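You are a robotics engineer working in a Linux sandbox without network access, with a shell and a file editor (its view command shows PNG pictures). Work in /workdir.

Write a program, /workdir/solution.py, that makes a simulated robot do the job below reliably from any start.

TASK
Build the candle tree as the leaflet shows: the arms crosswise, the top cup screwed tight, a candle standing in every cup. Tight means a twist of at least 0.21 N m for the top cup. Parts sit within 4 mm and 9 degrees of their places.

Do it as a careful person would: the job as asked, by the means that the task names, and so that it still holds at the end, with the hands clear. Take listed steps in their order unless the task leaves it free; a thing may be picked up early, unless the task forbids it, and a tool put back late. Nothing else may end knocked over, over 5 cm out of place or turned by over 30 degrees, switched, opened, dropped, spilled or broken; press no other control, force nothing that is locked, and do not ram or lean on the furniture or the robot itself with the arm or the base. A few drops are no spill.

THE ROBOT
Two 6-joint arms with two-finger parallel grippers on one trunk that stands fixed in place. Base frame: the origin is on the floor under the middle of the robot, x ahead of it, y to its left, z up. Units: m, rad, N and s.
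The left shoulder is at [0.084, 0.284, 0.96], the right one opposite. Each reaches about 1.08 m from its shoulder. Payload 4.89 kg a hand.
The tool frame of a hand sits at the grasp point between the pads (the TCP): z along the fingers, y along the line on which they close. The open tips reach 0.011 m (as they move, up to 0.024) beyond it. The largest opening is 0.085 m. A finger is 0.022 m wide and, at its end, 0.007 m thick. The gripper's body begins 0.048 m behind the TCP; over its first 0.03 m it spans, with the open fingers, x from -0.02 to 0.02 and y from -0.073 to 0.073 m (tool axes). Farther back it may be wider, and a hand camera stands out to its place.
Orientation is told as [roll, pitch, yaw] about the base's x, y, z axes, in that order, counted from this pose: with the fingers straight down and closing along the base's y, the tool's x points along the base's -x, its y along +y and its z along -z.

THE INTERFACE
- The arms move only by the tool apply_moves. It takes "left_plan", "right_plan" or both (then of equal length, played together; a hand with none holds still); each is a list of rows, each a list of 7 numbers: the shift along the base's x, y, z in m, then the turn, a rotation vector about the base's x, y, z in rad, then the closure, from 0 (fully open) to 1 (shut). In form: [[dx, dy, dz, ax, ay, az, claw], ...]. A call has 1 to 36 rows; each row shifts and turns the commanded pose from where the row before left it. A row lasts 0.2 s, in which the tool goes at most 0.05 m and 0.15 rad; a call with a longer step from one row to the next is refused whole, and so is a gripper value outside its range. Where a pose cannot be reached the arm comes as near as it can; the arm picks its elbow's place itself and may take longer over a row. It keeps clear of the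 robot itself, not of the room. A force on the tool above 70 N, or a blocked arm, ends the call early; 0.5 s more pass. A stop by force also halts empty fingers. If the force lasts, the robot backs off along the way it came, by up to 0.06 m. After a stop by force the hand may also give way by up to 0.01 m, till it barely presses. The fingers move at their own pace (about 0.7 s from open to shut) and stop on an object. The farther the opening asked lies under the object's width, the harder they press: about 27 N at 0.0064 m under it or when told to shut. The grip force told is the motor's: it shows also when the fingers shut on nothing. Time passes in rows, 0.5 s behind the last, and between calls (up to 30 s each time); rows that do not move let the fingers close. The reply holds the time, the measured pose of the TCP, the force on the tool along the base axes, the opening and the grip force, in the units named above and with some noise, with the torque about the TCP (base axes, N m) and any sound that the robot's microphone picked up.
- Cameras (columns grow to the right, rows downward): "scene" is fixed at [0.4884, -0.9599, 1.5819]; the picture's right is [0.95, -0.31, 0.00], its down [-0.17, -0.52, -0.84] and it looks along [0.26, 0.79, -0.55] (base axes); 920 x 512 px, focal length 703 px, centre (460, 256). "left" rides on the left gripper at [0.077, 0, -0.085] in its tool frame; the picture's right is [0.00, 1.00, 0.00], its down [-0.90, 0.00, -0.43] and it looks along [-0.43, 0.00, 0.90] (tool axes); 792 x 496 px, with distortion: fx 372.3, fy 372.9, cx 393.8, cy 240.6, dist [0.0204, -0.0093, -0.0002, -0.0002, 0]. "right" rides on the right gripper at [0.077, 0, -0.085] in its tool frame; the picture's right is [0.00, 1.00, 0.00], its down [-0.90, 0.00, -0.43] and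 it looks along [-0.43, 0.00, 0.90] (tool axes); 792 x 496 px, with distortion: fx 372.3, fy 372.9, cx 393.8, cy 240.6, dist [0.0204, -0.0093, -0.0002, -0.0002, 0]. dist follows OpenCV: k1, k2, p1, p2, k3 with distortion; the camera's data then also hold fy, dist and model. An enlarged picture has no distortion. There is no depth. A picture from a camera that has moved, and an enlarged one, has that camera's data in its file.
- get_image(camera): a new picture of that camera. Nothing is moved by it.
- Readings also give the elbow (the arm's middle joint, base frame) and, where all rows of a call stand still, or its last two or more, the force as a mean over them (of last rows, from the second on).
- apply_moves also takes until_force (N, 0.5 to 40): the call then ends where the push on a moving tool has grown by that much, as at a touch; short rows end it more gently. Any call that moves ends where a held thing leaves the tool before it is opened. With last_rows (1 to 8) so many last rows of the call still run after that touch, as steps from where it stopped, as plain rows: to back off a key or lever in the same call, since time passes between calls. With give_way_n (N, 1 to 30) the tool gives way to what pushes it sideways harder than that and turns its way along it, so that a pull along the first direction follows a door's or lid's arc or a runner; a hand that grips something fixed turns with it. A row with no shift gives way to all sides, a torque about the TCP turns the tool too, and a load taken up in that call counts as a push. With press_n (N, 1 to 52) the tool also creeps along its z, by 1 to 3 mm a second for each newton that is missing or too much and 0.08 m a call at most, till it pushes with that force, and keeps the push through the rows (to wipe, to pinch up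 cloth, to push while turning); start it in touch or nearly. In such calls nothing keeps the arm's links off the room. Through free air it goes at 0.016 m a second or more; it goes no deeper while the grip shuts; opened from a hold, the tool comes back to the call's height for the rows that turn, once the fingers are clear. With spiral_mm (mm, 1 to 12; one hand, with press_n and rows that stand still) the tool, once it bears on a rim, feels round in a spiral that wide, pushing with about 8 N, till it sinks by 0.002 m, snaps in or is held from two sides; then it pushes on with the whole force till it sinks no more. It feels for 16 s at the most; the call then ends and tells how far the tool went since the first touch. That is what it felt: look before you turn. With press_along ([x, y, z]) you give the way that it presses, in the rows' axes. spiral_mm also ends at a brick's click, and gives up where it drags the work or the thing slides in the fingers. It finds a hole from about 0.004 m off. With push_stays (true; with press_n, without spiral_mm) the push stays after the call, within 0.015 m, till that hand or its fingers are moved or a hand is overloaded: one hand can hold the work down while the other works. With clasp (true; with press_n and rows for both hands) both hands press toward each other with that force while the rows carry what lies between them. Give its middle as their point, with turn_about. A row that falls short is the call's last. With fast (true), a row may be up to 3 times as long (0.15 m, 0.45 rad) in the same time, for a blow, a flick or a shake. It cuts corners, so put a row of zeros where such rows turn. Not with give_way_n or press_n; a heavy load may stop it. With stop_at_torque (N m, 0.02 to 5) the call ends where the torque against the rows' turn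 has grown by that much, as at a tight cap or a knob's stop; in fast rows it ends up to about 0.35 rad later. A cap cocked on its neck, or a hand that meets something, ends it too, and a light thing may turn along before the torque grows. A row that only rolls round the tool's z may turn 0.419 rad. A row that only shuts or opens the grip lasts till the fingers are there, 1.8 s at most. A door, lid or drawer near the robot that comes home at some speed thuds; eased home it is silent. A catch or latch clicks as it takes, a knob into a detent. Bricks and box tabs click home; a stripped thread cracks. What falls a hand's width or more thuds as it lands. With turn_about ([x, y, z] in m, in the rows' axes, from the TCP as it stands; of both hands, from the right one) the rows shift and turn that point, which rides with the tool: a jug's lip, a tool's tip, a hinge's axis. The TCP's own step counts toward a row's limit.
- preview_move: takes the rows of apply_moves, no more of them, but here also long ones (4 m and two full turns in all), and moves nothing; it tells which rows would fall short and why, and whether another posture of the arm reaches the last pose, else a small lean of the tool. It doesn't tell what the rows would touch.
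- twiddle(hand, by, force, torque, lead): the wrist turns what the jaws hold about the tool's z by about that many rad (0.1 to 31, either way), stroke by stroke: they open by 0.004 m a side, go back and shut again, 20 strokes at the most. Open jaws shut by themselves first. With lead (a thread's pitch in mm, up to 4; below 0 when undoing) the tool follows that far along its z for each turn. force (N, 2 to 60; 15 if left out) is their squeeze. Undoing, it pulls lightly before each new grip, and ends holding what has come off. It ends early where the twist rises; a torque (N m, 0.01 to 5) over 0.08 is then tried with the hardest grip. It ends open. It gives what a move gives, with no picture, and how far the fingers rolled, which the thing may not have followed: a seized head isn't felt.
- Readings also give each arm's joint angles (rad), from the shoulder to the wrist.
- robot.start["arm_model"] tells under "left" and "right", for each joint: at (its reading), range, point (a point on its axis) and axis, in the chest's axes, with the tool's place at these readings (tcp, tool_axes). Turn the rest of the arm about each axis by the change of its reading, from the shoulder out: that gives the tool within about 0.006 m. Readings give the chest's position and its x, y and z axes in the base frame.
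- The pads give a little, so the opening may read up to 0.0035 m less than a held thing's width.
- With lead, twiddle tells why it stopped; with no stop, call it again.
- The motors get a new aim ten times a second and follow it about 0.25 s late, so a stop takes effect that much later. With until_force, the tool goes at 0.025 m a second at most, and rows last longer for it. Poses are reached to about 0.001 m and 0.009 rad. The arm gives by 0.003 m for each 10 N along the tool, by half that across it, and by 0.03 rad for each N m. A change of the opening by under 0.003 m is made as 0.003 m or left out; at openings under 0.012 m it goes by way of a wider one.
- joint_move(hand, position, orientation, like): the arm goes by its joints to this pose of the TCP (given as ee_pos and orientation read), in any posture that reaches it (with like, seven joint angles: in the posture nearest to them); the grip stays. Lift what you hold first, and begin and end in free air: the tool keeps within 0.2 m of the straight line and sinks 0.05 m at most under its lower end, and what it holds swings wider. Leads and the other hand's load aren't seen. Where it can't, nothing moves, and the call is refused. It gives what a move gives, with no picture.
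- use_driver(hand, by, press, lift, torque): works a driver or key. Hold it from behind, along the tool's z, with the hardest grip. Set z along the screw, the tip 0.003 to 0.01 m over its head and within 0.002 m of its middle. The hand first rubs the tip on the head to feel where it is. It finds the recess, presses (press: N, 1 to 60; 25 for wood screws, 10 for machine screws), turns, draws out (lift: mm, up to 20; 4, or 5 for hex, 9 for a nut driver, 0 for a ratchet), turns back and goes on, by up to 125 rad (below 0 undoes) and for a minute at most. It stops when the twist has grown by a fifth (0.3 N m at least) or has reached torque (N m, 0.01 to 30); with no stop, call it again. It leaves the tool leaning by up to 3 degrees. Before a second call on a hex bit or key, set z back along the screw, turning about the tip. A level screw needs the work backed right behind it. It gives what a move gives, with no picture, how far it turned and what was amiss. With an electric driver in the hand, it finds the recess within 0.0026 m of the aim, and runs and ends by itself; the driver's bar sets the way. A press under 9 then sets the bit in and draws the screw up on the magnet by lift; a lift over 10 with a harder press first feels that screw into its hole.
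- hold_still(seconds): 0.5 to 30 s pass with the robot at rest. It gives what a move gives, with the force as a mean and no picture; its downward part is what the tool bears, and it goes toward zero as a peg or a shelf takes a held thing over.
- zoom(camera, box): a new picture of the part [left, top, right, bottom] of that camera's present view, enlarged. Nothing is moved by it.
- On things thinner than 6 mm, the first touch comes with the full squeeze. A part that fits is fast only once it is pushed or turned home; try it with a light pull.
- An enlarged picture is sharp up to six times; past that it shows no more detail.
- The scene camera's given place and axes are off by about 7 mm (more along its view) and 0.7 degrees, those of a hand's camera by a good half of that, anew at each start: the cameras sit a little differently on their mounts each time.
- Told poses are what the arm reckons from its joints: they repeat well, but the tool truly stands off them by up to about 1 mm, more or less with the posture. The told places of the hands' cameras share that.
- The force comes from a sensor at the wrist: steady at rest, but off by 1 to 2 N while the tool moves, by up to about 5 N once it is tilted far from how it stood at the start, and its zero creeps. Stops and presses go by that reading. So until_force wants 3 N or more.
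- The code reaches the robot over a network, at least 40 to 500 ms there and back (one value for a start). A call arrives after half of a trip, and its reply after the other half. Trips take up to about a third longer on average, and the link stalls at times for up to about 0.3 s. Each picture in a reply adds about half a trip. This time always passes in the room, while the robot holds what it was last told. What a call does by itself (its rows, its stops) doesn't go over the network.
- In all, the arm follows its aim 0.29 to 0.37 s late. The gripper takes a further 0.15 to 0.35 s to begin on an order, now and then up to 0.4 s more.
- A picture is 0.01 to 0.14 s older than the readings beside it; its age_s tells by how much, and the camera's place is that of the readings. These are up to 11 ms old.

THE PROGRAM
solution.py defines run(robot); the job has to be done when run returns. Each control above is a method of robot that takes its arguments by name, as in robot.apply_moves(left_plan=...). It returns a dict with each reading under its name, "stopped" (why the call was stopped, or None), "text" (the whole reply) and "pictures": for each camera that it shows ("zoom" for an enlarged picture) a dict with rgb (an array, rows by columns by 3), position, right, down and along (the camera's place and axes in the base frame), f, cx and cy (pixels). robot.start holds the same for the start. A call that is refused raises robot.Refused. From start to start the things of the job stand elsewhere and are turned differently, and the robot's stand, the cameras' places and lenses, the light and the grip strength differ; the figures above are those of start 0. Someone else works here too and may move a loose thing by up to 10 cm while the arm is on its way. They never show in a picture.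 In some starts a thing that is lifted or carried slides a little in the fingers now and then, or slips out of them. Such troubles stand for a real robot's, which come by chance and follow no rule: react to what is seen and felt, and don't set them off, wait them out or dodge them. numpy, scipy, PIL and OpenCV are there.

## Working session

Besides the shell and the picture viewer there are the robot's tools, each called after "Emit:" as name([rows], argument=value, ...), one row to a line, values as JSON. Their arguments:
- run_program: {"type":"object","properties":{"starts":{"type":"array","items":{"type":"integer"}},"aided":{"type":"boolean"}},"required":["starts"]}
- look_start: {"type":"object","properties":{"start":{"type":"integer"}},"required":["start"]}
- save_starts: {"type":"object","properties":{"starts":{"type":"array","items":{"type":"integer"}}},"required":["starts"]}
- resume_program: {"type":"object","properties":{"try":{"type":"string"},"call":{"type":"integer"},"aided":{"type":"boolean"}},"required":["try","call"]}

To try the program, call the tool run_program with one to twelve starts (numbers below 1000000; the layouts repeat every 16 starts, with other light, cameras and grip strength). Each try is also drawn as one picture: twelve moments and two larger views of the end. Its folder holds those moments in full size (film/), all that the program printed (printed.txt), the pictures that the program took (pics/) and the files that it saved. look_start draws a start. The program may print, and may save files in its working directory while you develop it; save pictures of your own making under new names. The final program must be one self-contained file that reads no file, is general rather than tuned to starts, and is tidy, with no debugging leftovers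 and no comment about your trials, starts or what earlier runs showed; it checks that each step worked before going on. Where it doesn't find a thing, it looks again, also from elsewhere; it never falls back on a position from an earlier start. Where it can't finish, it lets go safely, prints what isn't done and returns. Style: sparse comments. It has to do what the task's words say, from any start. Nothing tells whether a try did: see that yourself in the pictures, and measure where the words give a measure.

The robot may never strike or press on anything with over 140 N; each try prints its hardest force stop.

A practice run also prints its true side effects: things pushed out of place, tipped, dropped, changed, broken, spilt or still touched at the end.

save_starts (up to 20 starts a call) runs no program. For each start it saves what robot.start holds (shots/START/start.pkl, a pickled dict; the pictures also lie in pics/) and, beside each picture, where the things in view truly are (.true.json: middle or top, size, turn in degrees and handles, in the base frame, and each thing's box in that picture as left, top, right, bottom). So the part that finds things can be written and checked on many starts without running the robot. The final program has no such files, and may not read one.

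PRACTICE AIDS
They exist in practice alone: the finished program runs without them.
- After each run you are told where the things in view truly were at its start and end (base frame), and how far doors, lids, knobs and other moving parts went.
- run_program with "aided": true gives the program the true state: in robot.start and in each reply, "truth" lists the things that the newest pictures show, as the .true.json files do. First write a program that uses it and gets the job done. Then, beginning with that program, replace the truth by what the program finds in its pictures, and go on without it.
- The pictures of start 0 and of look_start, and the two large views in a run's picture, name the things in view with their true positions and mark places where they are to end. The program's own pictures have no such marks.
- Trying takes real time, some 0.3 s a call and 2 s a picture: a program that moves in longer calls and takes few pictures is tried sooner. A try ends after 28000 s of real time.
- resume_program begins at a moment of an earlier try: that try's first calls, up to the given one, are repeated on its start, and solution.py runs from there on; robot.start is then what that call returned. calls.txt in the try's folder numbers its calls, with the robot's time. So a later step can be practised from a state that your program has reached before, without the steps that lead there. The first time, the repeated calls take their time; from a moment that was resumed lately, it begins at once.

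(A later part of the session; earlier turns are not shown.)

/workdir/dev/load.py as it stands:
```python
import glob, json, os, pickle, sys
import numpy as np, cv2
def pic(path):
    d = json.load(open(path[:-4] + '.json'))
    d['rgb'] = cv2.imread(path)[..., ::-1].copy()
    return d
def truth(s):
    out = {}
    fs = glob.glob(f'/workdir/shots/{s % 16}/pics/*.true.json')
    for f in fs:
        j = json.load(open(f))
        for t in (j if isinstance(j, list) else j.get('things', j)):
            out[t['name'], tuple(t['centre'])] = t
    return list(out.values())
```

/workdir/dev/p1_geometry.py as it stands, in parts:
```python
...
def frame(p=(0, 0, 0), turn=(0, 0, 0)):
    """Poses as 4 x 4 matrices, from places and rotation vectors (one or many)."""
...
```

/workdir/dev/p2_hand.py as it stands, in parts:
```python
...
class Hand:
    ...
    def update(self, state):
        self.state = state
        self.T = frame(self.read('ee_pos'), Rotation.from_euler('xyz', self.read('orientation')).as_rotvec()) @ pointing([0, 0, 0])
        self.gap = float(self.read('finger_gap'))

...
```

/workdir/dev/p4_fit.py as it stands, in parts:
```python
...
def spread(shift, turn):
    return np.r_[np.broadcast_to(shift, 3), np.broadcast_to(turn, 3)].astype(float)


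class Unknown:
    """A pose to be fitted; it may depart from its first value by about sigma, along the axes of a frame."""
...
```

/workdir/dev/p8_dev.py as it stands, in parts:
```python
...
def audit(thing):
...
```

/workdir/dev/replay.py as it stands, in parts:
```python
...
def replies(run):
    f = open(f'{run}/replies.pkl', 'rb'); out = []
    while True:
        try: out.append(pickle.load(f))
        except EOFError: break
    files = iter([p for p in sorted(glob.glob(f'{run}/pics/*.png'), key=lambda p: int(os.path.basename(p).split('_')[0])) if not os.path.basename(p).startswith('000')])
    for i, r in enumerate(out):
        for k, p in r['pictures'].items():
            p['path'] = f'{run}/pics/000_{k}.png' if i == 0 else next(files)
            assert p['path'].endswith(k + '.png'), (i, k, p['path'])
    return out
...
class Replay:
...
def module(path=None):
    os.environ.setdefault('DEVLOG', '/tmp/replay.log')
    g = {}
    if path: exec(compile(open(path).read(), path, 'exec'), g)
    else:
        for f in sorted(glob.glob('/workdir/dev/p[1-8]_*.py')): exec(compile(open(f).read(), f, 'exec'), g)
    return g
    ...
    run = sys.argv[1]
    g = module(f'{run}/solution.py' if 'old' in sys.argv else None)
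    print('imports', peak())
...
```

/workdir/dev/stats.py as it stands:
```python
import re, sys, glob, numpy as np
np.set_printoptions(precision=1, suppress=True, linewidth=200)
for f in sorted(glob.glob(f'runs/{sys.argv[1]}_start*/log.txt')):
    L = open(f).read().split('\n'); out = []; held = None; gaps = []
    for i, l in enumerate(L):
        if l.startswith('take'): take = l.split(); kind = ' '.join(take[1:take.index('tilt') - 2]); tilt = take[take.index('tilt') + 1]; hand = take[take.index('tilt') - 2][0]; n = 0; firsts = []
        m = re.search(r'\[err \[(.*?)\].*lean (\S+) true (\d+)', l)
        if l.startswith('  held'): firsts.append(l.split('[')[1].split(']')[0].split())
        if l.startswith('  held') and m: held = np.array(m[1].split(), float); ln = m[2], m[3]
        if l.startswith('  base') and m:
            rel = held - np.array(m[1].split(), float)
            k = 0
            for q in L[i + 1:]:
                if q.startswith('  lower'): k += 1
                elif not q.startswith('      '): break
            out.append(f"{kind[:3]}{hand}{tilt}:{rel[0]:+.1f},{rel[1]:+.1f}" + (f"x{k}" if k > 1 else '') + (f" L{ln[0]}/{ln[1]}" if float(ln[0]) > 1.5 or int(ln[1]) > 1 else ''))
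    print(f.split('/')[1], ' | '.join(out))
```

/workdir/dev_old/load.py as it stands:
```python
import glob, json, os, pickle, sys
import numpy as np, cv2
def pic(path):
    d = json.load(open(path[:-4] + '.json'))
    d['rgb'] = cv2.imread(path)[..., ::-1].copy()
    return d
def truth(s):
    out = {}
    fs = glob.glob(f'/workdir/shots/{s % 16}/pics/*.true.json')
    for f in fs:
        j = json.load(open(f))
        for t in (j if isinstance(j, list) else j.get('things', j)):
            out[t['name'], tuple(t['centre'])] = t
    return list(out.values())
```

View /workdir/start0/pics/000_scene.png

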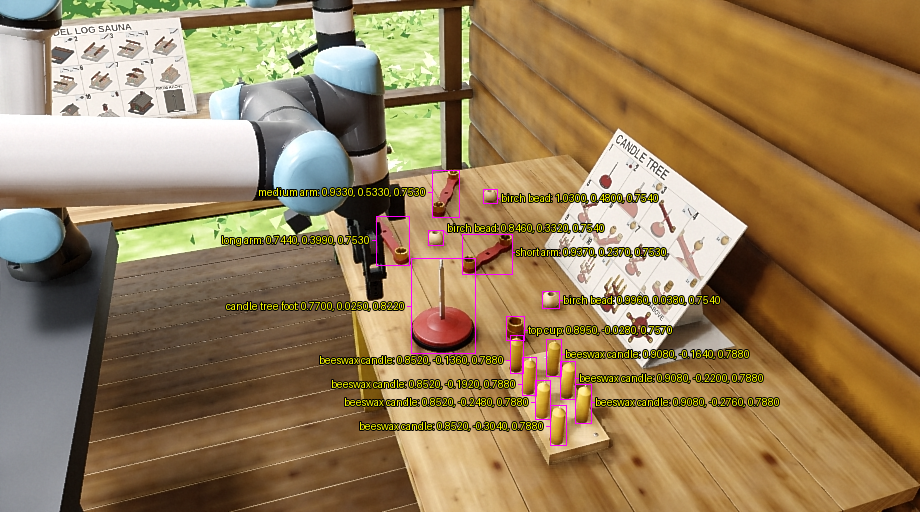

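```bash
cd /workdir && grep -n "" runs/014_start23/log.txt | grep -A75 "take top cup" | cut -c1-330; cat runs/017_start24/printed.txt | head -40 | cut -c1-420
```

```text
316:take top cup left 0.047 tilt 0 0.05160000000000001 [0.791 0.006 0.742] 
317:      #187 t=417.0 l apply n=1  p=[0.889 0.158 0.956] F=[ 0.4 -0.3 -0.7] M=[ 0.04  0.06 -0.02] gap=0.052 
318:      #188 t=423.0 l apply n=26  p=[0.791 0.005 0.818] F=[ 0.4  0.1 -0.2] M=[-0.02  0.07  0.  ] gap=0.052 
319:      #189 get_image left wall 638 cpu 56
320:      settled by [-0.079 -0.136  0.162]
321:  loose top cup 0.7 [ 0.055 -0.196 -0.151] 0.0 [err [ 0. -0.  2.] lean 0.0 true 0]
322:      #190 t=424.8 l apply n=4  p=[0.79  0.006 0.819] F=[ 0.5 -0.2 -0.9] M=[ 0.01  0.06 -0.01] gap=0.052 
323:      #191 t=426.3 l apply n=4  p=[0.791 0.007 0.819] F=[ 0.3 -0.4 -1. ] M=[0.03 0.03 0.  ] gap=0.052 
324:      #192 t=427.9 l apply n=4  p=[0.792 0.006 0.819] F=[ 0.4 -0.1 -0.9] M=[-0.01  0.05  0.  ] gap=0.052 
325:      #193 t=431.1 l apply n=12 {'until_force': 6} p=[0.79  0.005 0.769] F=[ 0.4  0.  -0.4] M=[-0.01  0.05  0.01] gap=0.052 
326:      #194 get_image left wall 645 cpu 57
327:      settled by [-0.205 -0.236  0.14 ]
328:  loose top cup 0.74 [ 0.349 -0.127 -0.099] 0.0 [err [ 0.4 -0.2  1.9] lean 0.0 true 0]
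329:      #195 t=433.0 l apply n=4  p=[0.792 0.006 0.769] F=[ 0.6 -0.4 -0.8] M=[ 0.05  0.09 -0.01] gap=0.052 
330:      #196 t=434.6 l apply n=1  p=[0.792 0.006 0.769] F=[ 0.6 -0.1 -0.8] M=[-0.01  0.06  0.  ] gap=0.032 
331:      #197 t=436.3 l apply n=5  p=[0.791 0.006 0.803] F=[ 0.1  0.1 -1.8] M=[-0.04  0.03  0.  ] gap=0.032 
332:      #198 t=443.4 l apply n=31  p=[0.862 0.18  0.95 ] F=[ 0.   0.1 -1.9] M=[-0.03 -0.01  0.02] gap=0.032 
333:      #199 get_image left wall 662 cpu 57
334:      settled by [-0.293 -0.027  0.314]
335:  held top cup 0.76 [-0.416  0.193  0.45 ] [ 0.023 -1.049  0.005] [err [-0.4 -1.1  1.1] lean 1.5 true 0]
336:  tree [('foot', 0.73, [0.1, -0.8, -0.1], -0.0), ('long arm', 0.63, [0.2, 0.1, -0.1], -0.2), ('medium arm', 0.78, [-0.0, -0.2, 0.1], -0.1), ('bead', 0.35, [-0.1, 0.2, -0.0], -0.0), ('short arm', 0.74, [-0.1, -0.2, -0.1], -0.0)]
337:      #200 t=445.7 l apply n=6  p=[0.888 0.157 0.945] F=[ 0.3 -0.1 -1.3] M=[0.01 0.03 0.01] gap=0.032 
338:      #201 get_image left wall 666 cpu 57
339:      settled by [-0.4   -0.157  0.189]
340:  held top cup 0.76 [-0.009  0.011  0.012] [ 0.001 -0.005  0.   ] [err [-0.8 -1.4  1.1] lean 0.8 true 0]
341:  tree [('foot', 0.72, [-0.0, -0.0, 0.1], 0.0), ('bead', 0.52, [0.6, 0.1, -0.0], 0.0), ('long arm', 0.68, [-0.5, 0.0, 0.1], -0.2), ('bead', 0.44, [0.2, 0.3, -0.0], -0.0), ('medium arm', 0.79, [-0.1, 0.0, 0.0], 0.0), ('bead', 0.56, [-0.1, 0.4, -0.0], -0.0), ('short arm', 0.75, [-0.1, 0.0, 0.1], -0.0)]
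342:  base [err [-0.2 -0.4  1.8] yaw 0.0 lean 0.1 true 0]
343:      #202 t=447.8 l apply n=4  p=[0.889 0.157 0.942] F=[ 0.3  0.  -1.6] M=[-0.03  0.04  0.02] gap=0.032 
344:      #203 t=449.4 l apply n=4  p=[0.889 0.157 0.942] F=[ 0.4 -0.1 -1.6] M=[-0.01  0.05  0.01] gap=0.032 
345:      #204 t=451.0 l apply n=4  p=[0.888 0.157 0.943] F=[ 0.2 -0.3 -1.5] M=[0.01 0.04 0.01] gap=0.032 
346:      #205 t=453.3 l apply n=8 {'until_force': 4} p=[0.888 0.157 0.927] F=[ 1.1 -0.4  0.6] M=[0.02 0.07 0.02] gap=0.032 ["stopped in row 8 (left hand): the force on the tool changed by as much as was asked; the commanded pose now lies on the row's line, as far along as the tool got"]
347:  lower short -0.6 [-0.19  -0.365]
348:      #206 t=455.7 l apply n=36 {'press_n': 6} p=[0.888 0.157 0.926] F=[-3.   3.1  3.6] M=[-0.2   0.08  0.06] gap=0.032 
349:      #207 t=456.9 l apply n=2  p=[0.888 0.157 0.926] F=[-3.   3.1  3.7] M=[-0.19  0.05  0.06] gap=0.032 
350:      #208 t=459.9 l apply n=10 {'until_force': 9} p=[0.888 0.156 0.927] F=[-1.   1.8 -5.5] M=[-0.08  0.12  0.01] gap=0.032 ["stopped in row 10 (left hand): the force on the tool changed by as much as was asked; the commanded pose now lies on the row's line, as far along as the tool got"]
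351:  engage stopped in row 10 (left hand): the force on the tool changed by as much as was asked; the commanded pose now lies on the row's line, as far along as the tool got 0.19999999999997797 [-1.   1.8 -5.5]
352:      #209 t=461.1 l apply n=2  p=[0.888 0.157 0.926] F=[-1.6  2.4 -1.8] M=[-0.19  0.16  0.  ] gap=0.032 
353:      #210 t=528.2 l twidd n=0 {'by': 31, 'force': 15, 'lead': 1.0} p=[0.889 0.157 0.924] F=[ 0.4  0.  -0.6] M=[-0.01  0.05  0.  ] gap=0.0483 ['fingers rolled: 15.359', 'strokes: 6']
354:      #211 t=594.8 l twidd n=0 {'by': 31, 'force': 15, 'lead': 1.0} p=[0.89  0.158 0.922] F=[ 0.  -0.2 -0.8] M=[ 0.02 -0.01  0.01] gap=0.0483 ['fingers rolled: 15.708', 'strokes: 6']
355:      #212 t=651.3 l twidd n=0 {'by': 31, 'force': 15, 'lead': 1.0} p=[0.889 0.157 0.921] F=[ 0.3  0.3 -0.6] M=[-0.07  0.05  0.01] gap=0.0479 ['fingers rolled: 6.51', 'strokes: 6', 'stopped: it turns too hard, or the strokes slip, at about 0.43 N m']
356:      #213 t=652.5 l apply n=1  p=[0.889 0.157 0.921] F=[ 0.3  0.  -0.8] M=[-0.04  0.05  0.  ] gap=0.0439 
357:      #214 t=653.6 l apply n=1  p=[0.889 0.157 0.921] F=[ 0.4  0.2 -0.8] M=[-0.05  0.07  0.  ] gap=0.0439 
358:      #215 t=654.6 l apply n=1  p=[0.889 0.157 0.921] F=[ 0.4  0.1 -0.8] M=[-0.05  0.05  0.01] gap=0.0439 
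359:      #216 t=655.5 l apply n=1  p=[0.889 0.157 0.921] F=[ 0.6  0.  -0.8] M=[-0.03  0.08  0.  ] gap=0.0439 
360:      #217 t=656.5 l apply n=1  p=[0.889 0.157 0.921] F=[ 0.4  0.1 -0.6] M=[-0.04  0.06  0.  ] gap=0.0439 
361:      #218 t=658.1 l apply n=1  p=[0.889 0.157 0.921] F=[ 0.4  0.4 -0.7] M=[-0.03  0.06  0.01] gap=0.032 
362:      #219 t=659.1 l apply n=1  p=[0.889 0.157 0.921] F=[ 0.3  0.3 -0.3] M=[-0.04  0.09  0.17] gap=0.0316 
363:      #220 t=660.0 l apply n=1  p=[0.889 0.157 0.921] F=[ 0.2  0.  -0.3] M=[-0.02  0.04  0.17] gap=0.0316 
364:      #221 t=661.0 l apply n=1  p=[0.889 0.157 0.921] F=[ 0.7 -0.1 -0.7] M=[-0.01  0.12  0.17] gap=0.0316 
365:      #222 t=662.0 l apply n=1  p=[0.889 0.157 0.921] F=[ 0.5 -0.3 -0.8] M=[0.03 0.07 0.19] gap=0.0316 
366:      #223 t=663.0 l apply n=1  p=[0.889 0.157 0.921] F=[ 0.5 -0.2 -0.5] M=[0.01 0.06 0.2 ] gap=0.0316 
367:      #224 t=664.0 l apply n=1  p=[0.889 0.157 0.921] F=[ 1.3 -0.4  0.2] M=[0.13 0.08 0.18] gap=0.0316 
368:      #225 t=665.0 l apply n=1  p=[0.889 0.157 0.921] F=[ 0.8  0.  -0.1] M=[-0.04  0.09  0.2 ] gap=0.0316 
369:      #226 t=665.9 l apply n=1  p=[0.889 0.157 0.921] F=[ 0.8 -0.4 -0.5] M=[0.02 0.06 0.24] gap=0.0316 
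370:      #227 t=666.9 l apply n=1  p=[0.889 0.157 0.921] F=[ 0.6 -0.5 -0.3] M=[0.07 0.04 0.23] gap=0.0316 
371:      #228 t=667.9 l apply n=1  p=[0.889 0.157 0.921] F=[ 0.8 -0.5 -0.4] M=[0.02 0.04 0.25] gap=0.0316 
372:      #229 t=668.9 l apply n=1  p=[0.889 0.157 0.921] F=[ 0.6 -0.5 -0.5] M=[0.04 0.02 0.2 ] gap=0.0316 
373:      #230 t=669.8 l apply n=1  p=[0.889 0.157 0.921] F=[ 0.4 -0.1 -0.1] M=[0.06 0.02 0.25] gap=0.0316 
374:      #231 t=670.8 l apply n=1  p=[0.889 0.157 0.921] F=[ 0.2 -0.4 -0.5] M=[0.04 0.03 0.24] gap=0.0316 
375:      #232 t=671.8 l apply n=1  p=[0.889 0.157 0.921] F=[ 0.4  0.  -0.6] M=[-0.04  0.06  0.29] gap=0.0316 
376:      #233 t=672.8 l apply n=1  p=[0.889 0.157 0.921] F=[ 0.3 -0.1 -0.4] M=[-0.01  0.03  0.27] gap=0.0316 
377:      #234 t=673.7 l apply n=1  p=[0.889 0.157 0.921] F=[ 0.5 -0.1 -0.5] M=[-0.04  0.02  0.28] gap=0.0316 
378:      #235 t=674.7 l apply n=1  p=[0.89  0.157 0.921] F=[ 0.8 -0.1 -0.4] M=[-0.06  0.03  0.31] gap=0.0316 
379:      #236 t=675.7 l apply n=1  p=[0.89  0.157 0.921] F=[ 0.6 -0.1 -0.4] M=[-0.04  0.06  0.36] gap=0.0316 
380:  torques [0.    0.    0.168 0.168 0.168 0.188 0.198 0.177 0.198 0.237 0.228 0.247 0.198 0.247 0.237 0.287 0.268 0.278 0.307 0.357] 0.0025
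381:      #237 t=677.1 l apply n=1  p=[0.89  0.157 0.921] F=[ 0.3  0.  -0.2] M=[-0.03  0.03  0.  ] gap=0.0435 
382:      #238 t=679.2 l apply n=7  p=[0.89  0.157 0.971] F=[ 0.  -0.3 -0.6] M=[ 0.02 -0.01  0.  ] gap=0.0435 
383:      #239 get_image left wall 1100 cpu 58
384:      settled by [-0.256 -0.209  0.221]
385:  tree [('foot', 0.69, [0.8, 0.7, -0.2], -0.0), ('long arm', 0.7, [0.3, -0.3, 0.1], -2.0), ('bead', 0.37, [-0.2, 0.1, -0.0], 0.0), ('medium arm', 0.72, [0.2, -0.1, -0.1], -2.6), ('bead', 0.53, [-0.8, -0.2, -0.1], 0.0), ('short arm', 0.76, [0.4, -0.2, 0.0], -3.0), ('top cup', 0.73, [0.3, -0.2, -0.0], -0.0)]
386:  placed 0.73 [err [-0.1  0.   1.6] lean 0.0 true 0]
387:take candle left 0.047 tilt 12 0.04 [ 0.852 -0.087  0.748] 
388:      #240 t=681.3 l apply n=1  p=[0.89  0.157 0.97 ] F=[ 0.  -0.2 -0.5] M=[0.02 0.01 0.01] gap=0.0405 
389:      #241 t=684.9 l apply n=14  p=[ 0.851 -0.086  0.868] F=[ 0.4 -0.6 -0.4] M=[ 0.06  0.04 -0.02] gap=0.0405 
390:      #242 get_image left wall 1105 cpu 58
391:      settled by [-0.453 -0.257  0.449]
repeat [0, 0, 0]
    [('cand', [0.816, -0.003, 0.822], -26.0, 0), ('long', [0.813, -0.004, 0.928], 64.0, 0)]
  316.9 {'give_way_n': 1, 'until_force': 6} [ 0.8105 -0.0108  0.928 ] [-0.003, -0.525, 1.119] [-0.5, -1.0, 0.0] ['stopped in row 7 (right hand): F']
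  319.4 {'give_way_n': 1, 'until_force': 6} [ 0.812  -0.0102  0.9108] [-0.011, -0.532, 1.121] [-0.2, 0.2, 0.8] ['stopped in row 9 (right hand): F']
  322.6 {'give_way_n': 1, 'until_force': 6} [ 0.8122 -0.0102  0.8803] [0.0, -0.536, 1.117] [0.1, -0.7, 0.3] []
    [('cand', [0.816, -0.003, 0.822], -26.0, 0), ('long', [0.816, -0.003, 0.868], 64.0, 1)]
spiral [0, 0, 0]
    [('cand', [0.816, -0.003, 0.822], -26.0, 0), ('long', [0.813, -0.004, 0.927], 64.0, 1)]
  332.7 {'give_way_n': 1, 'until_force': 6} [ 0.8101 -0.0111  0.9284] [-0.009, -0.543, 1.121] [-0.1, -1.0, 0.5] ['stopped in row 7 (right hand): F']
  342.5 {'press_n': 8, 'spiral_mm': 3, 'press_along': [0, 0, -1]} [ 0.8122 -0.0105  0.8485] [0.0, -0.547, 1.117] [0.1, -0.6, 0.3] ['the right tool went since the first touch: [0.0009, 0.0004, -0.0631]']
    [('cand', [0.816, -0.003, 0.822], -26.0, 0), ('long', [0.816, -0.003, 0.836], 64.0, 1)]
press [0, 0, 0]
    [('cand', [0.816, -0.003, 0.822], -26.0, 0), ('long', [0.814, -0.004, 0.928], 64.0, 1)]
  353.8 {'give_way_n': 1, 'until_force': 6} [ 0.8117 -0.0109  0.9108] [-0.005, -0.552, 1.119] [0.8, -0.2, 1.4] ['stopped in row 13 (right hand): F']
  356.8 {'press_n': 6, 'give_way_n': 1, 'press_along': [0, 0, -1]} [ 0.812  -0.0105  0.8997] [-0.005, -0.552, 1.119] [0.3, -0.2, -0.1] []
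  359.8 {'press_n': 6, 'give_way_n': 1, 'press_along': [0, 0, -1]} [ 0.812  -0.0103  0.8842] [-0.005, -0.552, 1.119] [0.1, -0.5, -0.1] []
  362.9 {'press_n': 6, 'give_way_n': 1, 'press_along': [0, 0, -1]} [ 0.8121 -0.0102  0.8672] [-0.005, -0.552, 1.119] [-0.3, -0.1, 0.1] []
    [('cand', [0.816, -0.003, 0.822], -26.0, 0), ('long', [0.816, -0.003, 0.855], 64.0, 2)]
repeat [0.005, 0.003, 0]
    [('cand', [0.816, -0.003, 0.822], -26.0, 0), ('long', [0.819, -0.001, 0.928], 64.0, 1)]
  372.9 {'give_way_n': 1, 'until_force': 6} [ 0.8149 -0.0094  0.9287] [-0.005, -0.543, 1.12] [-1.4, -1.8, 0.9] ['stopped in row 7 (right hand): F']
  374.4 {'give_way_n': 1, 'until_force': 6} [ 0.8146 -0.0096  0.9273] [-0.005, -0.543, 1.12] [-0.7, -1.4, -0.3] ['stopped in row 3 (right hand): F']
  376.6 {'give_way_n': 1, 'until_force': 6} [ 0.8144 -0.0098  0.9136] [-0.005, -0.543, 1.119] [-0.8, -1.2, 0.4] ['stopped in row 7 (right hand): F']
  378.0 {'give_way_n': 1, 'until_force': 6} [ 0.814  -0.0099  0.9131] [-0.005, -0.543, 1.12] [0.3, -0.2, 0.2] ['stopped in row 3 (right hand): F']
  379.6 {'give_way_n': 1, 'until_force': 6} [ 0.8132 -0.0101  0.9112] [-0.005, -0.543, 1.12] [-0.3, -0.8, 0.6] ['stopped in row 3 (right hand): F']
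    [('cand', [0.816, -0.003, 0.822], -26.0, 0), ('long', [0.817, -0.003, 0.899], 64.0, 1)]
spiral [0.005, 0.003, 0]
    [('cand', [0.816, -0.003, 0.822], -26.0, 0), ('long', [0.819, -0.001, 0.928], 64.0, 1)]
  389.8 {'give_way_n': 1, 'until_force': 6} [ 0.8146 -0.0094  0.928 ] [-0.005, -0.543, 1.119] [-1.3, -1.7, 0.3] ['stopped in row 7 (right hand): F']
  399.4 {'press_n': 8, 'spiral_mm': 3, 'press_along': [0, 0, -1]} [ 0.8129 -0.0102  0.8486] [-0.004, -0.543, 1.119] [-0.2, 0.2, 0.2] ['the right tool went since the first touch: [-0.0017, -0.0005, -0.0796]']
    [('cand', [0.816, -0.003, 0.822], -26.0, 0), ('long', [0.817, -0.003, 0.836], 64.0, 1)]
press [0.005, 0.003, 0]
    [('cand', [0.816, -0.003, 0.822], -26.0, 0), ('long', [0.819, -0.002, 0.927], 64.0, 1)]
  409.4 {'give_way_n': 1, 'until_force': 6} [ 0.8145 -0.0095  0.9273] [-0.004, -0.541, 1.119] [-0.4, -0.7, 0.1] ['stopped in row 7 (right hand): F']
  412.4 {'press_n': 6, 'give_way_n': 1, 'press_along': [0, 0, -1]} [ 0.8142 -0.0098  0.913 ] [-0.004, -0.543, 1.119] [-1.8, -0.8, 3.5] []
  415.4 {'press_n': 6, 'give_way_n': 1, 'press_along': [0, 0, -1]} [ 0.8129 -0.01    0.9042] [-0.004, -0.543, 1.119] [-0.3, -0.5, 0.3] []
  418.4 {'press_n': 6, 'give_way_n': 1, 'press_along': [0, 0, -1]} [ 0.8132 -0.0101  0.8916] [-0.004, -0.543, 1.119] [-0.2, -0.7, -0.3] []
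  421.4 {'press_n': 6, 'give_way_n': 1, 'press_along': [0, 0, -1]} [ 0.8132 -0.0101  0.8701] [-0.004, -0.541, 1.119] [-0.4, -0.6, 0.2] []
    [('cand', [0.816, -0.003, 0.822], -26.0, 0), ('long', [0.817, -0.003, 0.858], 64.0, 1)]
```

```bash
cd /workdir && for r in runs/013_start9 runs/014_start*; do echo == $r; grep -E "twidd|torques" $r/log.txt | sed -E 's/.*gap=[0-9.]+//' | cut -c1-250; done; cat runs/014_start23/printed.txt | cut -c1-600 | tail -30; ls runs/014_start23
```

```text
== runs/013_start9
 ['fingers rolled: 15.359', 'strokes: 6']
 ['fingers rolled: 15.708', 'strokes: 6']
 ['fingers rolled: 6.37', 'strokes: 5', 'stopped: it turns too hard, or the strokes slip, at about 0.53 N m']
== runs/014_start16
== runs/014_start17
 ['fingers rolled: 15.359', 'strokes: 6']
 ['fingers rolled: 15.708', 'strokes: 6']
 ['fingers rolled: 6.458', 'strokes: 5', 'stopped: it turns too hard, or the strokes slip, at about 0.42 N m']
  torques [0.   0.   0.36 0.29] -0.03
== runs/014_start18
 ['fingers rolled: 15.359', 'strokes: 6']
 ['fingers rolled: 15.708', 'strokes: 6']
 ['fingers rolled: 6.562', 'strokes: 5', 'stopped: it turns too hard, or the strokes slip, at about 0.38 N m']
  torques [0.   0.   0.29 0.29] 0.01
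== runs/014_start19
 ['fingers rolled: 15.359', 'strokes: 6']
 ['fingers rolled: 15.708', 'strokes: 6']
 ['fingers rolled: 6.632', 'strokes: 6', 'stopped: it turns too hard, or the strokes slip, at about 0.48 N m']
  torques [0.    0.    0.475 0.475] 0.015000000000000001
== runs/014_start20
 ['fingers rolled: 15.359', 'strokes: 6']
 ['fingers rolled: 15.708', 'strokes: 6']
 ['fingers rolled: 6.685', 'strokes: 6', 'stopped: it turns too hard, or the strokes slip, at about 0.40 N m']
  torques [0.    0.    0.348 0.357] -0.0075
== runs/014_start21
== runs/014_start22
== runs/014_start23
 ['fingers rolled: 15.359', 'strokes: 6']
 ['fingers rolled: 15.708', 'strokes: 6']
 ['fingers rolled: 6.51', 'strokes: 6', 'stopped: it turns too hard, or the strokes slip, at about 0.43 N m']
  torques [0.    0.    0.168 0.168 0.168 0.188 0.198 0.177 0.198 0.237 0.228 0.247 0.198 0.247 0.237 0.287 0.268 0.278 0.307 0.357] 0.0025
== runs/014_start24
 ['fingers rolled: 15.359', 'strokes: 6']
 ['fingers rolled: 15.708', 'strokes: 6']
 ['fingers rolled: 6.388', 'strokes: 5', 'stopped: it turns too hard, or the strokes slip, at about 0.48 N m']
  torques [0.    0.    0.365 0.355] -0.005
== runs/014_start26
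== runs/014_start28
 ['fingers rolled: 15.359', 'strokes: 6']
 ['fingers rolled: 15.708', 'strokes: 6']
 ['fingers rolled: 6.475', 'strokes: 6', 'stopped: it turns too hard, or the strokes slip, at about 0.47 N m']
  torques [0.   0.   0.36 0.34] -0.01
== runs/014_start29
done
calls.txt
film
film.png
log.txt
pics
printed.txt
replies.pkl
solution.py
```

```bash
cd /workdir && python - <<'E'
import sys; sys.path.insert(0,'dev')
from replay import *
R = replies('runs/014_start23')
for i in (210, 212): print(R[i]['text'][-900:]); print({k:v for k,v in R[i].items() if not k.startswith(('left','right','text','chest','pictures','truth'))})
E
grep -E "TROUBLE" runs/014_start*/log.txt | cut -c1-200; python dev/stats.py 014 | tail -30
```

```text
time: 528.2
left_ee_pos: [0.889, 0.1572, 0.9245]
left_orientation: [0.003, 0.014, -2.862]
left_force: [0.4, 0.0, -0.6]
left_mean force: [-0.04, 0.14, -0.79]
left_ft_torque: [-0.01, 0.05, 0.0]
left_finger_gap: 0.0483
left_grip_force: 0.1
left_joint angles: [0.154, 1.03, 0.0, 0.576, 1.62, 1.574, -2.709]
left_elbow: [0.419, 0.3581, 1.179]
right_ee_pos: [0.4198, -0.4194, 1.0501]
right_orientation: [0.003, 0.0, 0.005]
right_force: [0.9, 1.5, 0.3]
right_mean force: [0.78, 1.19, 0.15]
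right_ft_torque: [-0.2, 0.15, -0.01]
right_finger_gap: 0.0527
right_grip_force: 0.2
right_joint angles: [-0.382, -0.368, 0.0, 2.103, 1.735, 1.567, -0.387]
right_elbow: [-0.0791, -0.3561, 1.3571]
chest position: [0.0001, -0.0, 0.96]
chest axes: [[1.0, 0.0, 0.0], [0.0, 1.0, 0.0], [0.0, 0.0, 1.0]]
fingers rolled: 15.359
strokes: 6
{'stopped': None, 'time': 528.2, 'fingers rolled': 15.359, 'strokes': 6}
time: 651.3
left_ee_pos: [0.8894, 0.1572, 0.9207]
left_orientation: [-0.009, 0.0, 0.026]
left_force: [0.3, 0.3, -0.6]
left_mean force: [0.15, 0.22, -0.7]
left_ft_torque: [-0.07, 0.05, 0.01]
left_finger_gap: 0.0479
left_grip_force: 0.1
left_joint angles: [0.15, 1.044, 0.0, 0.557, 1.6, 1.562, 0.176]
left_elbow: [0.4221, 0.358, 1.174]
right_ee_pos: [0.4198, -0.4194, 1.0501]
right_orientation: [0.003, 0.0, 0.005]
right_force: [1.3, 0.9, 0.0]
right_mean force: [1.17, 1.06, -0.12]
right_ft_torque: [-0.12, 0.21, -0.01]
right_finger_gap: 0.0527
right_grip_force: 0.0
right_joint angles: [-0.382, -0.368, 0.0, 2.103, 1.735, 1.567, -0.387]
right_elbow: [-0.0791, -0.3561, 1.3571]
chest position: [0.0001, -0.0, 0.96]
chest axes: [[1.0, 0.0, 0.0], [0.0, 1.0, 0.0], [0.0, 0.0, 1.0]]
fingers rolled: 6.51
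strokes: 6
stopped: it turns too hard, or the strokes slip, at about 0.43 N m
{'stopped': 'it turns too hard, or the strokes slip, at about 0.43 N m', 'time': 651.3, 'fingers rolled': 6.51, 'strokes': 6}
runs/014_start17/log.txt:TROUBLE the medium arm is not where it was
runs/014_start17/log.txt:TROUBLE the long arm is not where it was
runs/014_start18/log.txt:TROUBLE the short arm is not where it was
runs/014_start18/log.txt:TROUBLE the short arm slipped out of the left hand
runs/014_start18/log.txt:TROUBLE the long arm is not where it was
runs/014_start19/log.txt:TROUBLE the bead does not go to its place
runs/014_start19/log.txt:TROUBLE the long arm is not where it was
runs/014_start24/log.txt:TROUBLE the long arm does not go to its place
runs/014_start24/log.txt:TROUBLE the long arm is not where it was
runs/014_start26/log.txt:TROUBLE the short arm slipped out of the right hand
runs/014_start26/log.txt:TROUBLE no top cup can be brought to its place
runs/014_start26/log.txt:TROUBLE no top cup can be brought to its place
runs/014_start26/log.txt:TROUBLE no top cup can be brought to its place
runs/014_start26/log.txt:TROUBLE no top cup can be brought to its place
runs/014_start26/log.txt:TROUBLE no top cup can be brought to its place
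runs/014_start28/log.txt:TROUBLE the foot has moved
runs/014_start28/log.txt:TROUBLE the medium arm slipped out of the left hand
014_start16 
014_start17 beal42:+0.1,+0.4x3 | lonl30:+0.7,+1.6x9 | beal30:-0.6,-0.4 | medl12:+0.1,-0.2 | beal0:-1.0,-0.1 | shol0:+0.2,+0.5 | topl0:-0.2,+0.2 | canl0:+0.0,-0.4 | canr0:-1.1,+0.6 | canl12:+0.6,-0.7 | canr24:+0.7,+0.5 | canl24:+2.1,+0.2x3 | canr24:+1.2,+0.8x2 | canl30:+1.5,-0.2
014_start18 beal42:+0.0,+0.3x4 | lonl30:+1.7,-1.2x12 | lonl30:+0.4,-1.0x8 | beal36:-0.9,+0.7 | medl12:-0.2,-0.3 | beal0:-1.1,-0.3 | shol0:-0.4,+0.0 | topl0:-0.6,-0.3 | canr24:+0.0,+1.0x5 L1.7/1 | canl0:+0.3,-0.1 | canl24:+0.9,+0.3 | canr12:-0.4,-0.4 | canl24:+1.6,-0.2 | canr30:+0.7,+1.1x7 | canr30:+0.4,+0.5x7 | canr30:+0.7,+1.2x4 | canl30:+1.2,+0.3x2
014_start19 beal42:-0.6,+0.7 | lonl30:+0.7,+1.1x10 | beal36:+3.0,-0.2x6 L5.9/1 | beal36:+2.0,-0.2x7 L1.9/7 | beal36:+1.5,-0.7x6 L0.9/9 | bear30:-1.4,-0.6x9 | bear30:-1.4,+0.4x12 L4.4/6 | bear30:-1.0,+0.0x7 | medl12:+0.5,+0.8 | beal12:-1.5,+0.7x5 | shol0:-0.2,+0.9 | topl0:-0.5,+0.0 | canl0:+0.1,+0.3 | canr0:-0.8,+0.5 | canr12:+0.8,-0.4 | canr0:+0.8,-0.4 | canr24:+0.3,+0.4 | canr0:-1.0,-0.1 | canr12:+0.8,+0.2
014_start20 beal42:-0.4,+0.4x12 | lonr30:+2.0,+0.4x9 | bear36:-0.1,-0.4x5 | medl12:-0.1,-0.9 | beal12:-1.0,+0.5 | shol0:-0.6,+0.0 | topl0:-1.0,-0.5x2 | canl12:+1.3,-0.8 | canr0:+0.5,-0.1 | canr12:+0.7,+0.9 | canr24:+0.5,+1.0 | canl30:+0.8,-0.2 | canr12:-0.1,-0.5 | canr24:+0.5,+0.3
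014_start21 
014_start22 
014_start23 beal42:-0.1,+0.5x2 L2.2/0 | lonl30:+0.6,-1.0 | bear36:-0.5,-0.9x2 | medl12:+0.0,-0.2 | beal0:-1.1,-0.5 | shol0:-0.3,+0.6 | topl0:-0.6,-1.0 | canl12:+0.9,+0.3x2 | canl24:+0.9,-0.6 | canl30:+1.9,+0.4x3 | canr24:+0.6,+0.7 | canl30:+1.4,+0.2 | canr30:+1.0,+0.7 | canl42:+0.2,-0.3
014_start24 beal42:-1.5,+0.4x6 L2.0/0 | beal42:-1.7,+1.0x8 L1.9/3 | beal42:-1.7,+0.6x5 | lonr30:+0.3,+2.0x11 | lonr30:+0.3,+1.7x8 | lonr30:+1.2,+2.3x9 | lonr30:+0.8,+1.0x6 | lonr30:+1.2,+1.0x9 | beal36:+0.5,+0.5 | medl12:+0.6,-0.7 | beal0:-0.1,+0.5x4 | shol0:+1.0,-0.2 | topr0:-0.4,-0.4 | canl12:+0.4,+0.9 | canr0:-1.7,+0.0 L1.7/0 | canr12:-0.7,+0.8 | canr0:-1.9,+0.4 | canr24:+0.8,+0.8 | canr0:+0.3,-0.2 | canr12:+0.4,+1.0x2
014_start26 beal42:-0.4,-0.4 | lonr30:+0.5,+1.0x6 | beal30:-1.6,+0.4x4 | medl22:+0.1,+0.2 | beal24:-1.0,+0.6x4 | shor30:+0.3,+0.1
014_start28 beal42:-0.7,+0.6 | lonl30:-0.2,+0.0 | beal36:+0.0,-0.1x2 | medl12:+0.1,+0.2 | beal24:-0.6,+0.7 | shol0:+0.6,+0.3 | topl0:+0.3,-0.2 | canl12:+0.1,-0.4x2 | canr0:-0.8,-1.0 L1.7/0 | canl24:+1.1,-1.1 | canr12:-0.8,-0.5 | canl30:+1.1,+0.1x2 | canr24:-0.6,+0.2x3 | canr30:+1.4,+0.5x3
014_start29 
```

```bash
cd /workdir && for s in 18 26 28; do echo == $s; grep -B7 -A1 "slipped" runs/014_start$s/log.txt | cut -c1-260; done; grep -h "relay" runs/01[1-4]*/log.txt | cut -c1-150; grep -l slipped runs/*/log.txt runs/*/printed.txt; cat dev/off.py /tmp/p1.py
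```

```text
== 18
      #212 t=522.5 l apply n=12 {'until_force': 6} p=[0.891 0.533 0.764] F=[ 0.2 -0.1  0.7] M=[0.   0.04 0.03] gap=0.0481 
      #213 get_image left wall 781 cpu 65
      settled by [-0.157 -0.08   0.069]
  loose short arm 0.8 [-0.19   0.072 -0.124] -0.0 [err [-0.6  0.  -0.5] yaw -0.4 lean 0.0 true 0]
      #214 t=525.4 l apply n=1  p=[0.891 0.533 0.764] F=[-0.2 -0.6  0.7] M=[ 0.07 -0.01  0.03] gap=0.0281 
      #215 t=527.5 l apply n=5  p=[0.89  0.533 0.799] F=[ 0.1 -0.6 -1. ] M=[0.08 0.04 0.01] gap=0.0281 
      #216 t=530.8 l apply n=25  p=[0.888 0.286 0.931] F=[ 0.5 -0.5 -0.2] M=[0.06 0.09 0.02] gap=0.0 ['heard: thud', 'stopped in row 12 (left hand): the held thing left the tool; the commanded pose is now the measured one']
TROUBLE the short arm slipped out of the left hand
      #217 t=534.4 l apply n=13  p=[0.708 0.527 1.052] F=[ 0.  -0.2  0.2] M=[0.01 0.   0.02] gap=0.0 
== 26
      #185 t=421.6 r apply n=4  p=[0.847 0.205 0.817] F=[ 2.  -2.4  0.8] M=[0.3  0.31 0.16] gap=0.0419 
      #186 t=424.8 r apply n=12 {'until_force': 6} p=[0.848 0.206 0.766] F=[ 1.9 -2.4  0.7] M=[0.3  0.27 0.19] gap=0.0419 
      #187 get_image right wall 841 cpu 270
      settled by [0.133 0.349 0.641]
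  loose short arm 0.73 [ 0.619  0.203 -0.053] 0.0 [err [ 0.6 -0.3  0.3] yaw -0.3 lean 0.0 true 0]
      #188 t=427.0 r apply n=1  p=[0.848 0.206 0.766] F=[ 2.9 -3.4  3.2] M=[0.52 0.36 0.25] gap=0.022 
      #189 t=428.4 r apply n=5  p=[0.848 0.206 0.8  ] F=[ 2.5 -3.1 -0.2] M=[0.41 0.29 0.21] gap=0.0 ['stopped in row 5 (right hand): the held thing left the tool; the commanded pose is now the measured one']
TROUBLE the short arm slipped out of the right hand
      #190 t=434.0 r apply n=24  p=[ 0.42  -0.419  1.051] F=[ 0.2 -0.9  0.5] M=[ 0.14  0.03 -0.01] gap=0.0 
== 28
      #154 t=346.1 l apply n=11 {'until_force': 6} p=[0.708 0.376 0.766] F=[-0.4 -1.1  0.3] M=[ 0.15 -0.03  0.04] gap=0.0479 
      #155 get_image left wall 521 cpu 69
      settled by [-0.572  0.012  0.052]
  loose medium arm 0.75 [ 0.049  0.075 -0.081] -0.0 [err [-0.  -0.  -0.1] yaw 0.5 lean 0.0 true 0]
      #156 t=347.7 l apply n=1  p=[0.708 0.376 0.766] F=[-0.4 -1.2  0.4] M=[ 0.16 -0.03  0.05] gap=0.0281 
      #157 t=349.5 l apply n=5  p=[0.708 0.376 0.8  ] F=[-0.8 -1.9 -0.9] M=[ 0.26 -0.1   0.05] gap=0.0281 
      #158 t=351.4 l apply n=18  p=[0.755 0.312 0.867] F=[-0.9 -1.1  0.2] M=[ 0.13 -0.09  0.04] gap=0.0 ['stopped in row 7 (left hand): the held thing left the tool; the commanded pose is now the measured one']
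TROUBLE the medium arm slipped out of the left hand
      #159 t=354.4 l apply n=11  p=[0.686 0.457 1.057] F=[-0.3 -1.1  1.1] M=[ 0.16 -0.05 -0.05] gap=0.0 
take foot left 0.046 tilt 15 0.028 [0.898 0.088 0.739] relay
take top cup right 0.046 tilt 12 0.05160000000000001 [ 0.946 -0.095  0.739] relay
take foot left 0.05 tilt 0 0.028 [0.888 0.131 0.741] relay
take foot left 0.047 tilt 15 0.028 [ 0.866 -0.029  0.739] relay
take foot left 0.047 tilt 15 0.028 [0.947 0.096 0.739] relay
take top cup right 0.047 tilt 12 0.05160000000000001 [ 0.951 -0.237  0.739] relay
runs/014_start18/log.txt
runs/014_start26/log.txt
runs/014_start28/log.txt
runs/014_start18/printed.txt
runs/014_start26/printed.txt
runs/014_start28/printed.txt
import sys; sys.path.insert(0, '/workdir/dev')
from load import *
import time
np.set_printoptions(precision=3, suppress=True, linewidth=170)
for f in ('p1_geometry', 'p2_hand', 'p3_sight', 'p4_fit', 'p5_find', 'p6_plan'):
    if os.path.exists(f'/workdir/dev/{f}.py'): exec(compile(open(f'/workdir/dev/{f}.py').read(), f, 'exec'))
def note(*a): print(*a)
CAMX = frame([0.077, 0, -0.085]); CAMX[:3, :3] = np.transpose([[0, 1, 0], unit(np.array([-0.9, 0, -0.43])), unit(np.array([-0.43, 0, 0.9]))])
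class Fake:
    def __init__(s, name): s.name, s.mount, s.gap, s.held = name, np.eye(4), 0.085, None
def view(path, hand, gap=0.085):
    p = pic(path); T = frame(p['position']); T[:3, :3] = np.transpose([p['right'], p['down'], p['along']])
    hand.T, hand.gap = T @ np.linalg.inv(CAMX), gap
    v = View(p, hand); v.path = path
    return v
def things_of(s):
    names = {'candle tree foot': 'foot', 'birch bead': 'bead', 'beeswax candle': 'candle'}
    out = []
    for t in truth(s):
        k = names.get(t['name'], t['name'])
        if k in EDGES and k != 'leaflet': out.append(Thing(k, frame([*t['centre'][:2], t['foot_top_z'][0]], t['yaw'] * DEG * Z)))
    return out
def survey(s, run='011'):
    hands = {n: Fake(n) for n in ('left', 'right')}
    views = [view(f, hands[n]) for n in hands for f in sorted(glob.glob(f'/workdir/runs/{run}_start{s}/pics/*_{n}.png'))[1:]]
    for h in hands.values(): h.wood = np.median(np.concatenate([v.tints[v.uncovered([]) > 0][::20] for v in [v for v in views if v.hand is h][:3]]), 0)
    return hands, views
def overlay(v, things, scale=2, box=None):
    im = cv2.resize(np.clip(v.rgb, 0, 255).astype(np.uint8)[..., ::-1], None, fx=scale, fy=scale, interpolation=cv2.INTER_CUBIC)
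    for t in things:
        if t.kind not in EDGES: continue
        e = v.edges(t.kind, t.T, solids_of([o for o in things if o is not t]), 0.001)
        if e:
            for u in (v.project(e[0]) + 0.5) * scale - 0.5: cv2.circle(im, tuple(np.round(u * 8).astype(int)), 8, (0, 255, 0), -1, cv2.LINE_AA, 3)
    if box is not None: im = im[int(box[1] * scale):int(box[3] * scale), int(box[0] * scale):int(box[2] * scale)]
    return im
def crop(v, things, t, size=0.05, out=400):
    c = v.project(t.middle[None])[0]; r = size * v.focal[0] / ((t.middle - v.eye) @ v.T[:3, 2]); sc = out / (2 * r)
    M = np.array([[sc, 0, out / 2 - sc * c[0]], [0, sc, out / 2 - sc * c[1]]])
    im = cv2.warpAffine(np.clip(v.rgb, 0, 255).astype(np.uint8)[..., ::-1], M, (out, out), flags=cv2.INTER_CUBIC)
    e = v.edges(t.kind, t.T, solids_of([o for o in things if o is not t]), 0.001)
    if e:
        for u in v.project(e[0]) * sc + M[:, 2]: cv2.circle(im, tuple(np.round(u * 8).astype(int)), 9, (0, 255, 0), -1, cv2.LINE_AA, 3)
    return im
def sheet(ims, cols, path='/tmp/m.png'):
    ims = list(ims); ims += [np.zeros_like(ims[0])] * (-len(ims) % cols)
    cv2.imwrite(path, np.vstack([np.hstack(ims[i:i + cols]) for i in range(0, len(ims), cols)]))
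def mounts(hands): return [Unknown(h, 'mount', h.mount, spread(0.004, 0.008)) for h in hands.values()]
def errors(views): return [Unknown(v, 'error', v.error, spread(0.0003, 0.0007)) for v in views]
def calibrated(s):
    m, e, Ts = pickle.load(open('/tmp/cal.pkl', 'rb'))[s]
    hands, views = survey(s); things = things_of(s)
    for n in hands: hands[n].mount = m[n]
    for v, x in zip(views, e): v.error = x
    for t, T in zip(things, Ts): t.place = T
    return hands, views, things
class Still:
    def __init__(s, start): s.start = start
def world(s):
    start = pickle.load(open(f'/workdir/shots/{s % 16}/start.pkl', 'rb'))
    hands = [Hand(Still(start), n) for n in ('left', 'right')]
    things = things_of(s)
    f = f'/workdir/runs/011_start{s % 16}/truth.json'
    for t in [t for t in (json.load(open(f)) if os.path.exists(f) else []) if t['name'] == 'leaflet'][:1]:
        things.append(Thing('leaflet', frame([*t['centre'][:2], t['foot_top_z'][0]], t['yaw'] * DEG * Z) @ frame([0, -0.0965, 0])))
    middle, (a, b), angle = cv2.minAreaRect(np.float32([t.T[:2, 3] for t in things if t.kind == 'candle']))
    things.append(Thing('rack', frame([*middle, 0.74], (angle + 90 * (a < b)) * DEG * Z)))
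    return hands, things
TRACE = []
def trace(kind, r): TRACE.append('--' if r is None else f"{r.hand.name[0]}{r.score * 1000:.0f}/{180 - lean(r.grip) / DEG:.0f}{'n' * bool(r.width == 0.022)}{'R' * (r.spot is not None)}")
def table_of(s):
    t = Table(0.74); t.low = np.array([min(x.T[0, 3] for x in things_of(s)) - 0.06, -0.5]); t.low[0] = min(t.low[0], 0.64); t.high[1] = 0.65; return t
exec(open('/workdir/dev/off.py').read())
for s in range(16):
    hands, things = world(s); table = table_of(s)
    foot = [t for t in things if t.kind == 'foot'][0]
    t0 = time.time()
    site, q = choose_site(hands, foot, things, table); dt = time.time() - t0
    TRACE.clear(); w = rehearse(hands, site, q, things, table, 0)
    print(s, q, len(in_the_way(site, things)), (site - foot.T)[:2, 3], round(w, 3), f'{dt:.0f}s', *TRACE)
```

```bash
cd /workdir && cat > /tmp/t5.py <<'E'
import sys; sys.path.insert(0,'/workdir/dev')
from replay import *
import re
for run in sys.argv[1:]:
    g = module(f'{run}/solution.py'); globals().update({k: v for k, v in g.items() if not k.startswith('__') and k != 'run'})
    rob = Replay(run); old = Job.sight_held
    def err(t): return re.sub(r'\s+', ' ', audit(t))
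    def hook(self, hand, view):
        t = hand.held; before = t.place; res = []
        for x, z in itertools.product((0, -0.0035, 0.0035, -0.007, 0.007), repeat=2):
            t.place = frame([x, 0, z]) @ before
            s, = fit([view], [Unknown(t, 'place', hand.T @ frame(0.01 * Z), spread([0.001, 0.0004, 0.001], [0.004, 0.03, 0.01]))], 0.002, self.things)
            res.append((s, x, z, err(t), t.place))
        t.place = before
        b = max(res, key=lambda r: r[0])
        far = [r for r in res if norm((r[4] - res[0][4])[:3, 3]) > 0.002]
        f = max(far, key=lambda r: r[0])[0] if far else 0
        print(run[-2:], rob.n, t.kind, f'{res[0][0]:.2f} far {f:.2f}', res[0][3], *((f'-> {b[0]:.2f}', b[1:4]) if b[0] > res[0][0] + 0.03 else ()), flush=True)
        old(self, hand, view)
    Job.sight_held = hook
    try: g['run'](rob)
    except End as e: print('end', e)
E
(python /tmp/t5.py runs/014_start{17,18,19} > /tmp/a.txt 2>&1 &  python /tmp/t5.py runs/014_start{20,23,24,28} > /tmp/b.txt 2>&1; wait); cat /tmp/a.txt /tmp/b.txt | grep -E -e "->|end|Error" | cut -c1-200; cat /tmp/a.txt /tmp/b.txt | grep -c far; cat /tmp/a.txt /tmp/b.txt | grep far | python -c "
import sys,re,collections
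d=collections.defaultdict(list)
for l in sys.stdin:
    m=re.match(r'\d+ \d+ (.*?) (\d\.\d+) far (\d\.\d+)',l); d[m[1]].append((float(m[2]),float(m[3])))
import numpy as np
for k,v in d.items():
    v=np.array(v); print(k,len(v),np.percentile(v[:,0],[0,10,50,100]),np.percentile(v[:,0]-v[:,1],[0,10,50,100]).round(2))
"
```

```text
19 108 bead 0.63 far 0.68 [err [ 2.7 0.5 -0. ] lean 4.3 true 1] -> 0.68 (0, -0.007, '[err [-0.8 1.8 1.9] lean 2.1 true 1]')
19 159 bead 0.63 far 0.68 [err [ 2.4 -0. -0.4] lean 1.2 true 8] -> 0.68 (0, -0.007, '[err [-3.2 1.7 1.8] lean 0.7 true 8]')
24 79 bead 0.69 far 0.70 [err [-0.7 -0.2 -0.2] lean 0.8 true 3] -> 0.73 (-0.0035, -0.0035, '[err [-0.9 -0.1 -0.1] lean 0.3 true 3]')
24 81 bead 0.67 far 0.61 [err [-0.8 0. 0.2] lean 1.7 true 3] -> 0.70 (0, 0.0035, '[err [ 0.2 -0.4 0.2] lean 0.1 true 3]')
28 120 long arm 0.68 far 0.75 [err [-0.4 -0.9 -1.2] yaw -0.0 lean 0.1 true 0] -> 0.75 (-0.0035, 0.0035, '[err [ 0.6 1.4 -1.6] yaw -0.0 lean 0.1 true 0]')
28 122 long arm 0.67 far 0.74 [err [-0.4 -0.4 -1.4] yaw -0.0 lean 0.1 true 0] -> 0.74 (-0.0035, 0.0035, '[err [ 0.4 1.5 -1.7] yaw -0.0 lean 0.1 true 0]')
235
bead 57 [0.62 0.63 0.68 0.73] [-0.05 -0.01  0.05  0.16]
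long arm 25 [0.67 0.74 0.76 0.8 ] [-0.07  0.    0.01  0.04]
medium arm 14 [0.74  0.75  0.765 0.79 ] [0.05 0.06 0.08 0.12]
short arm 14 [0.71  0.732 0.79  0.8  ] [0.07 0.08 0.1  0.13]
top cup 16 [0.73 0.74 0.76 0.79] [0.1  0.11 0.18 0.21]
candle 109 [0.65  0.688 0.72  0.76 ] [-0.03 -0.01  0.02  0.1 ]
```

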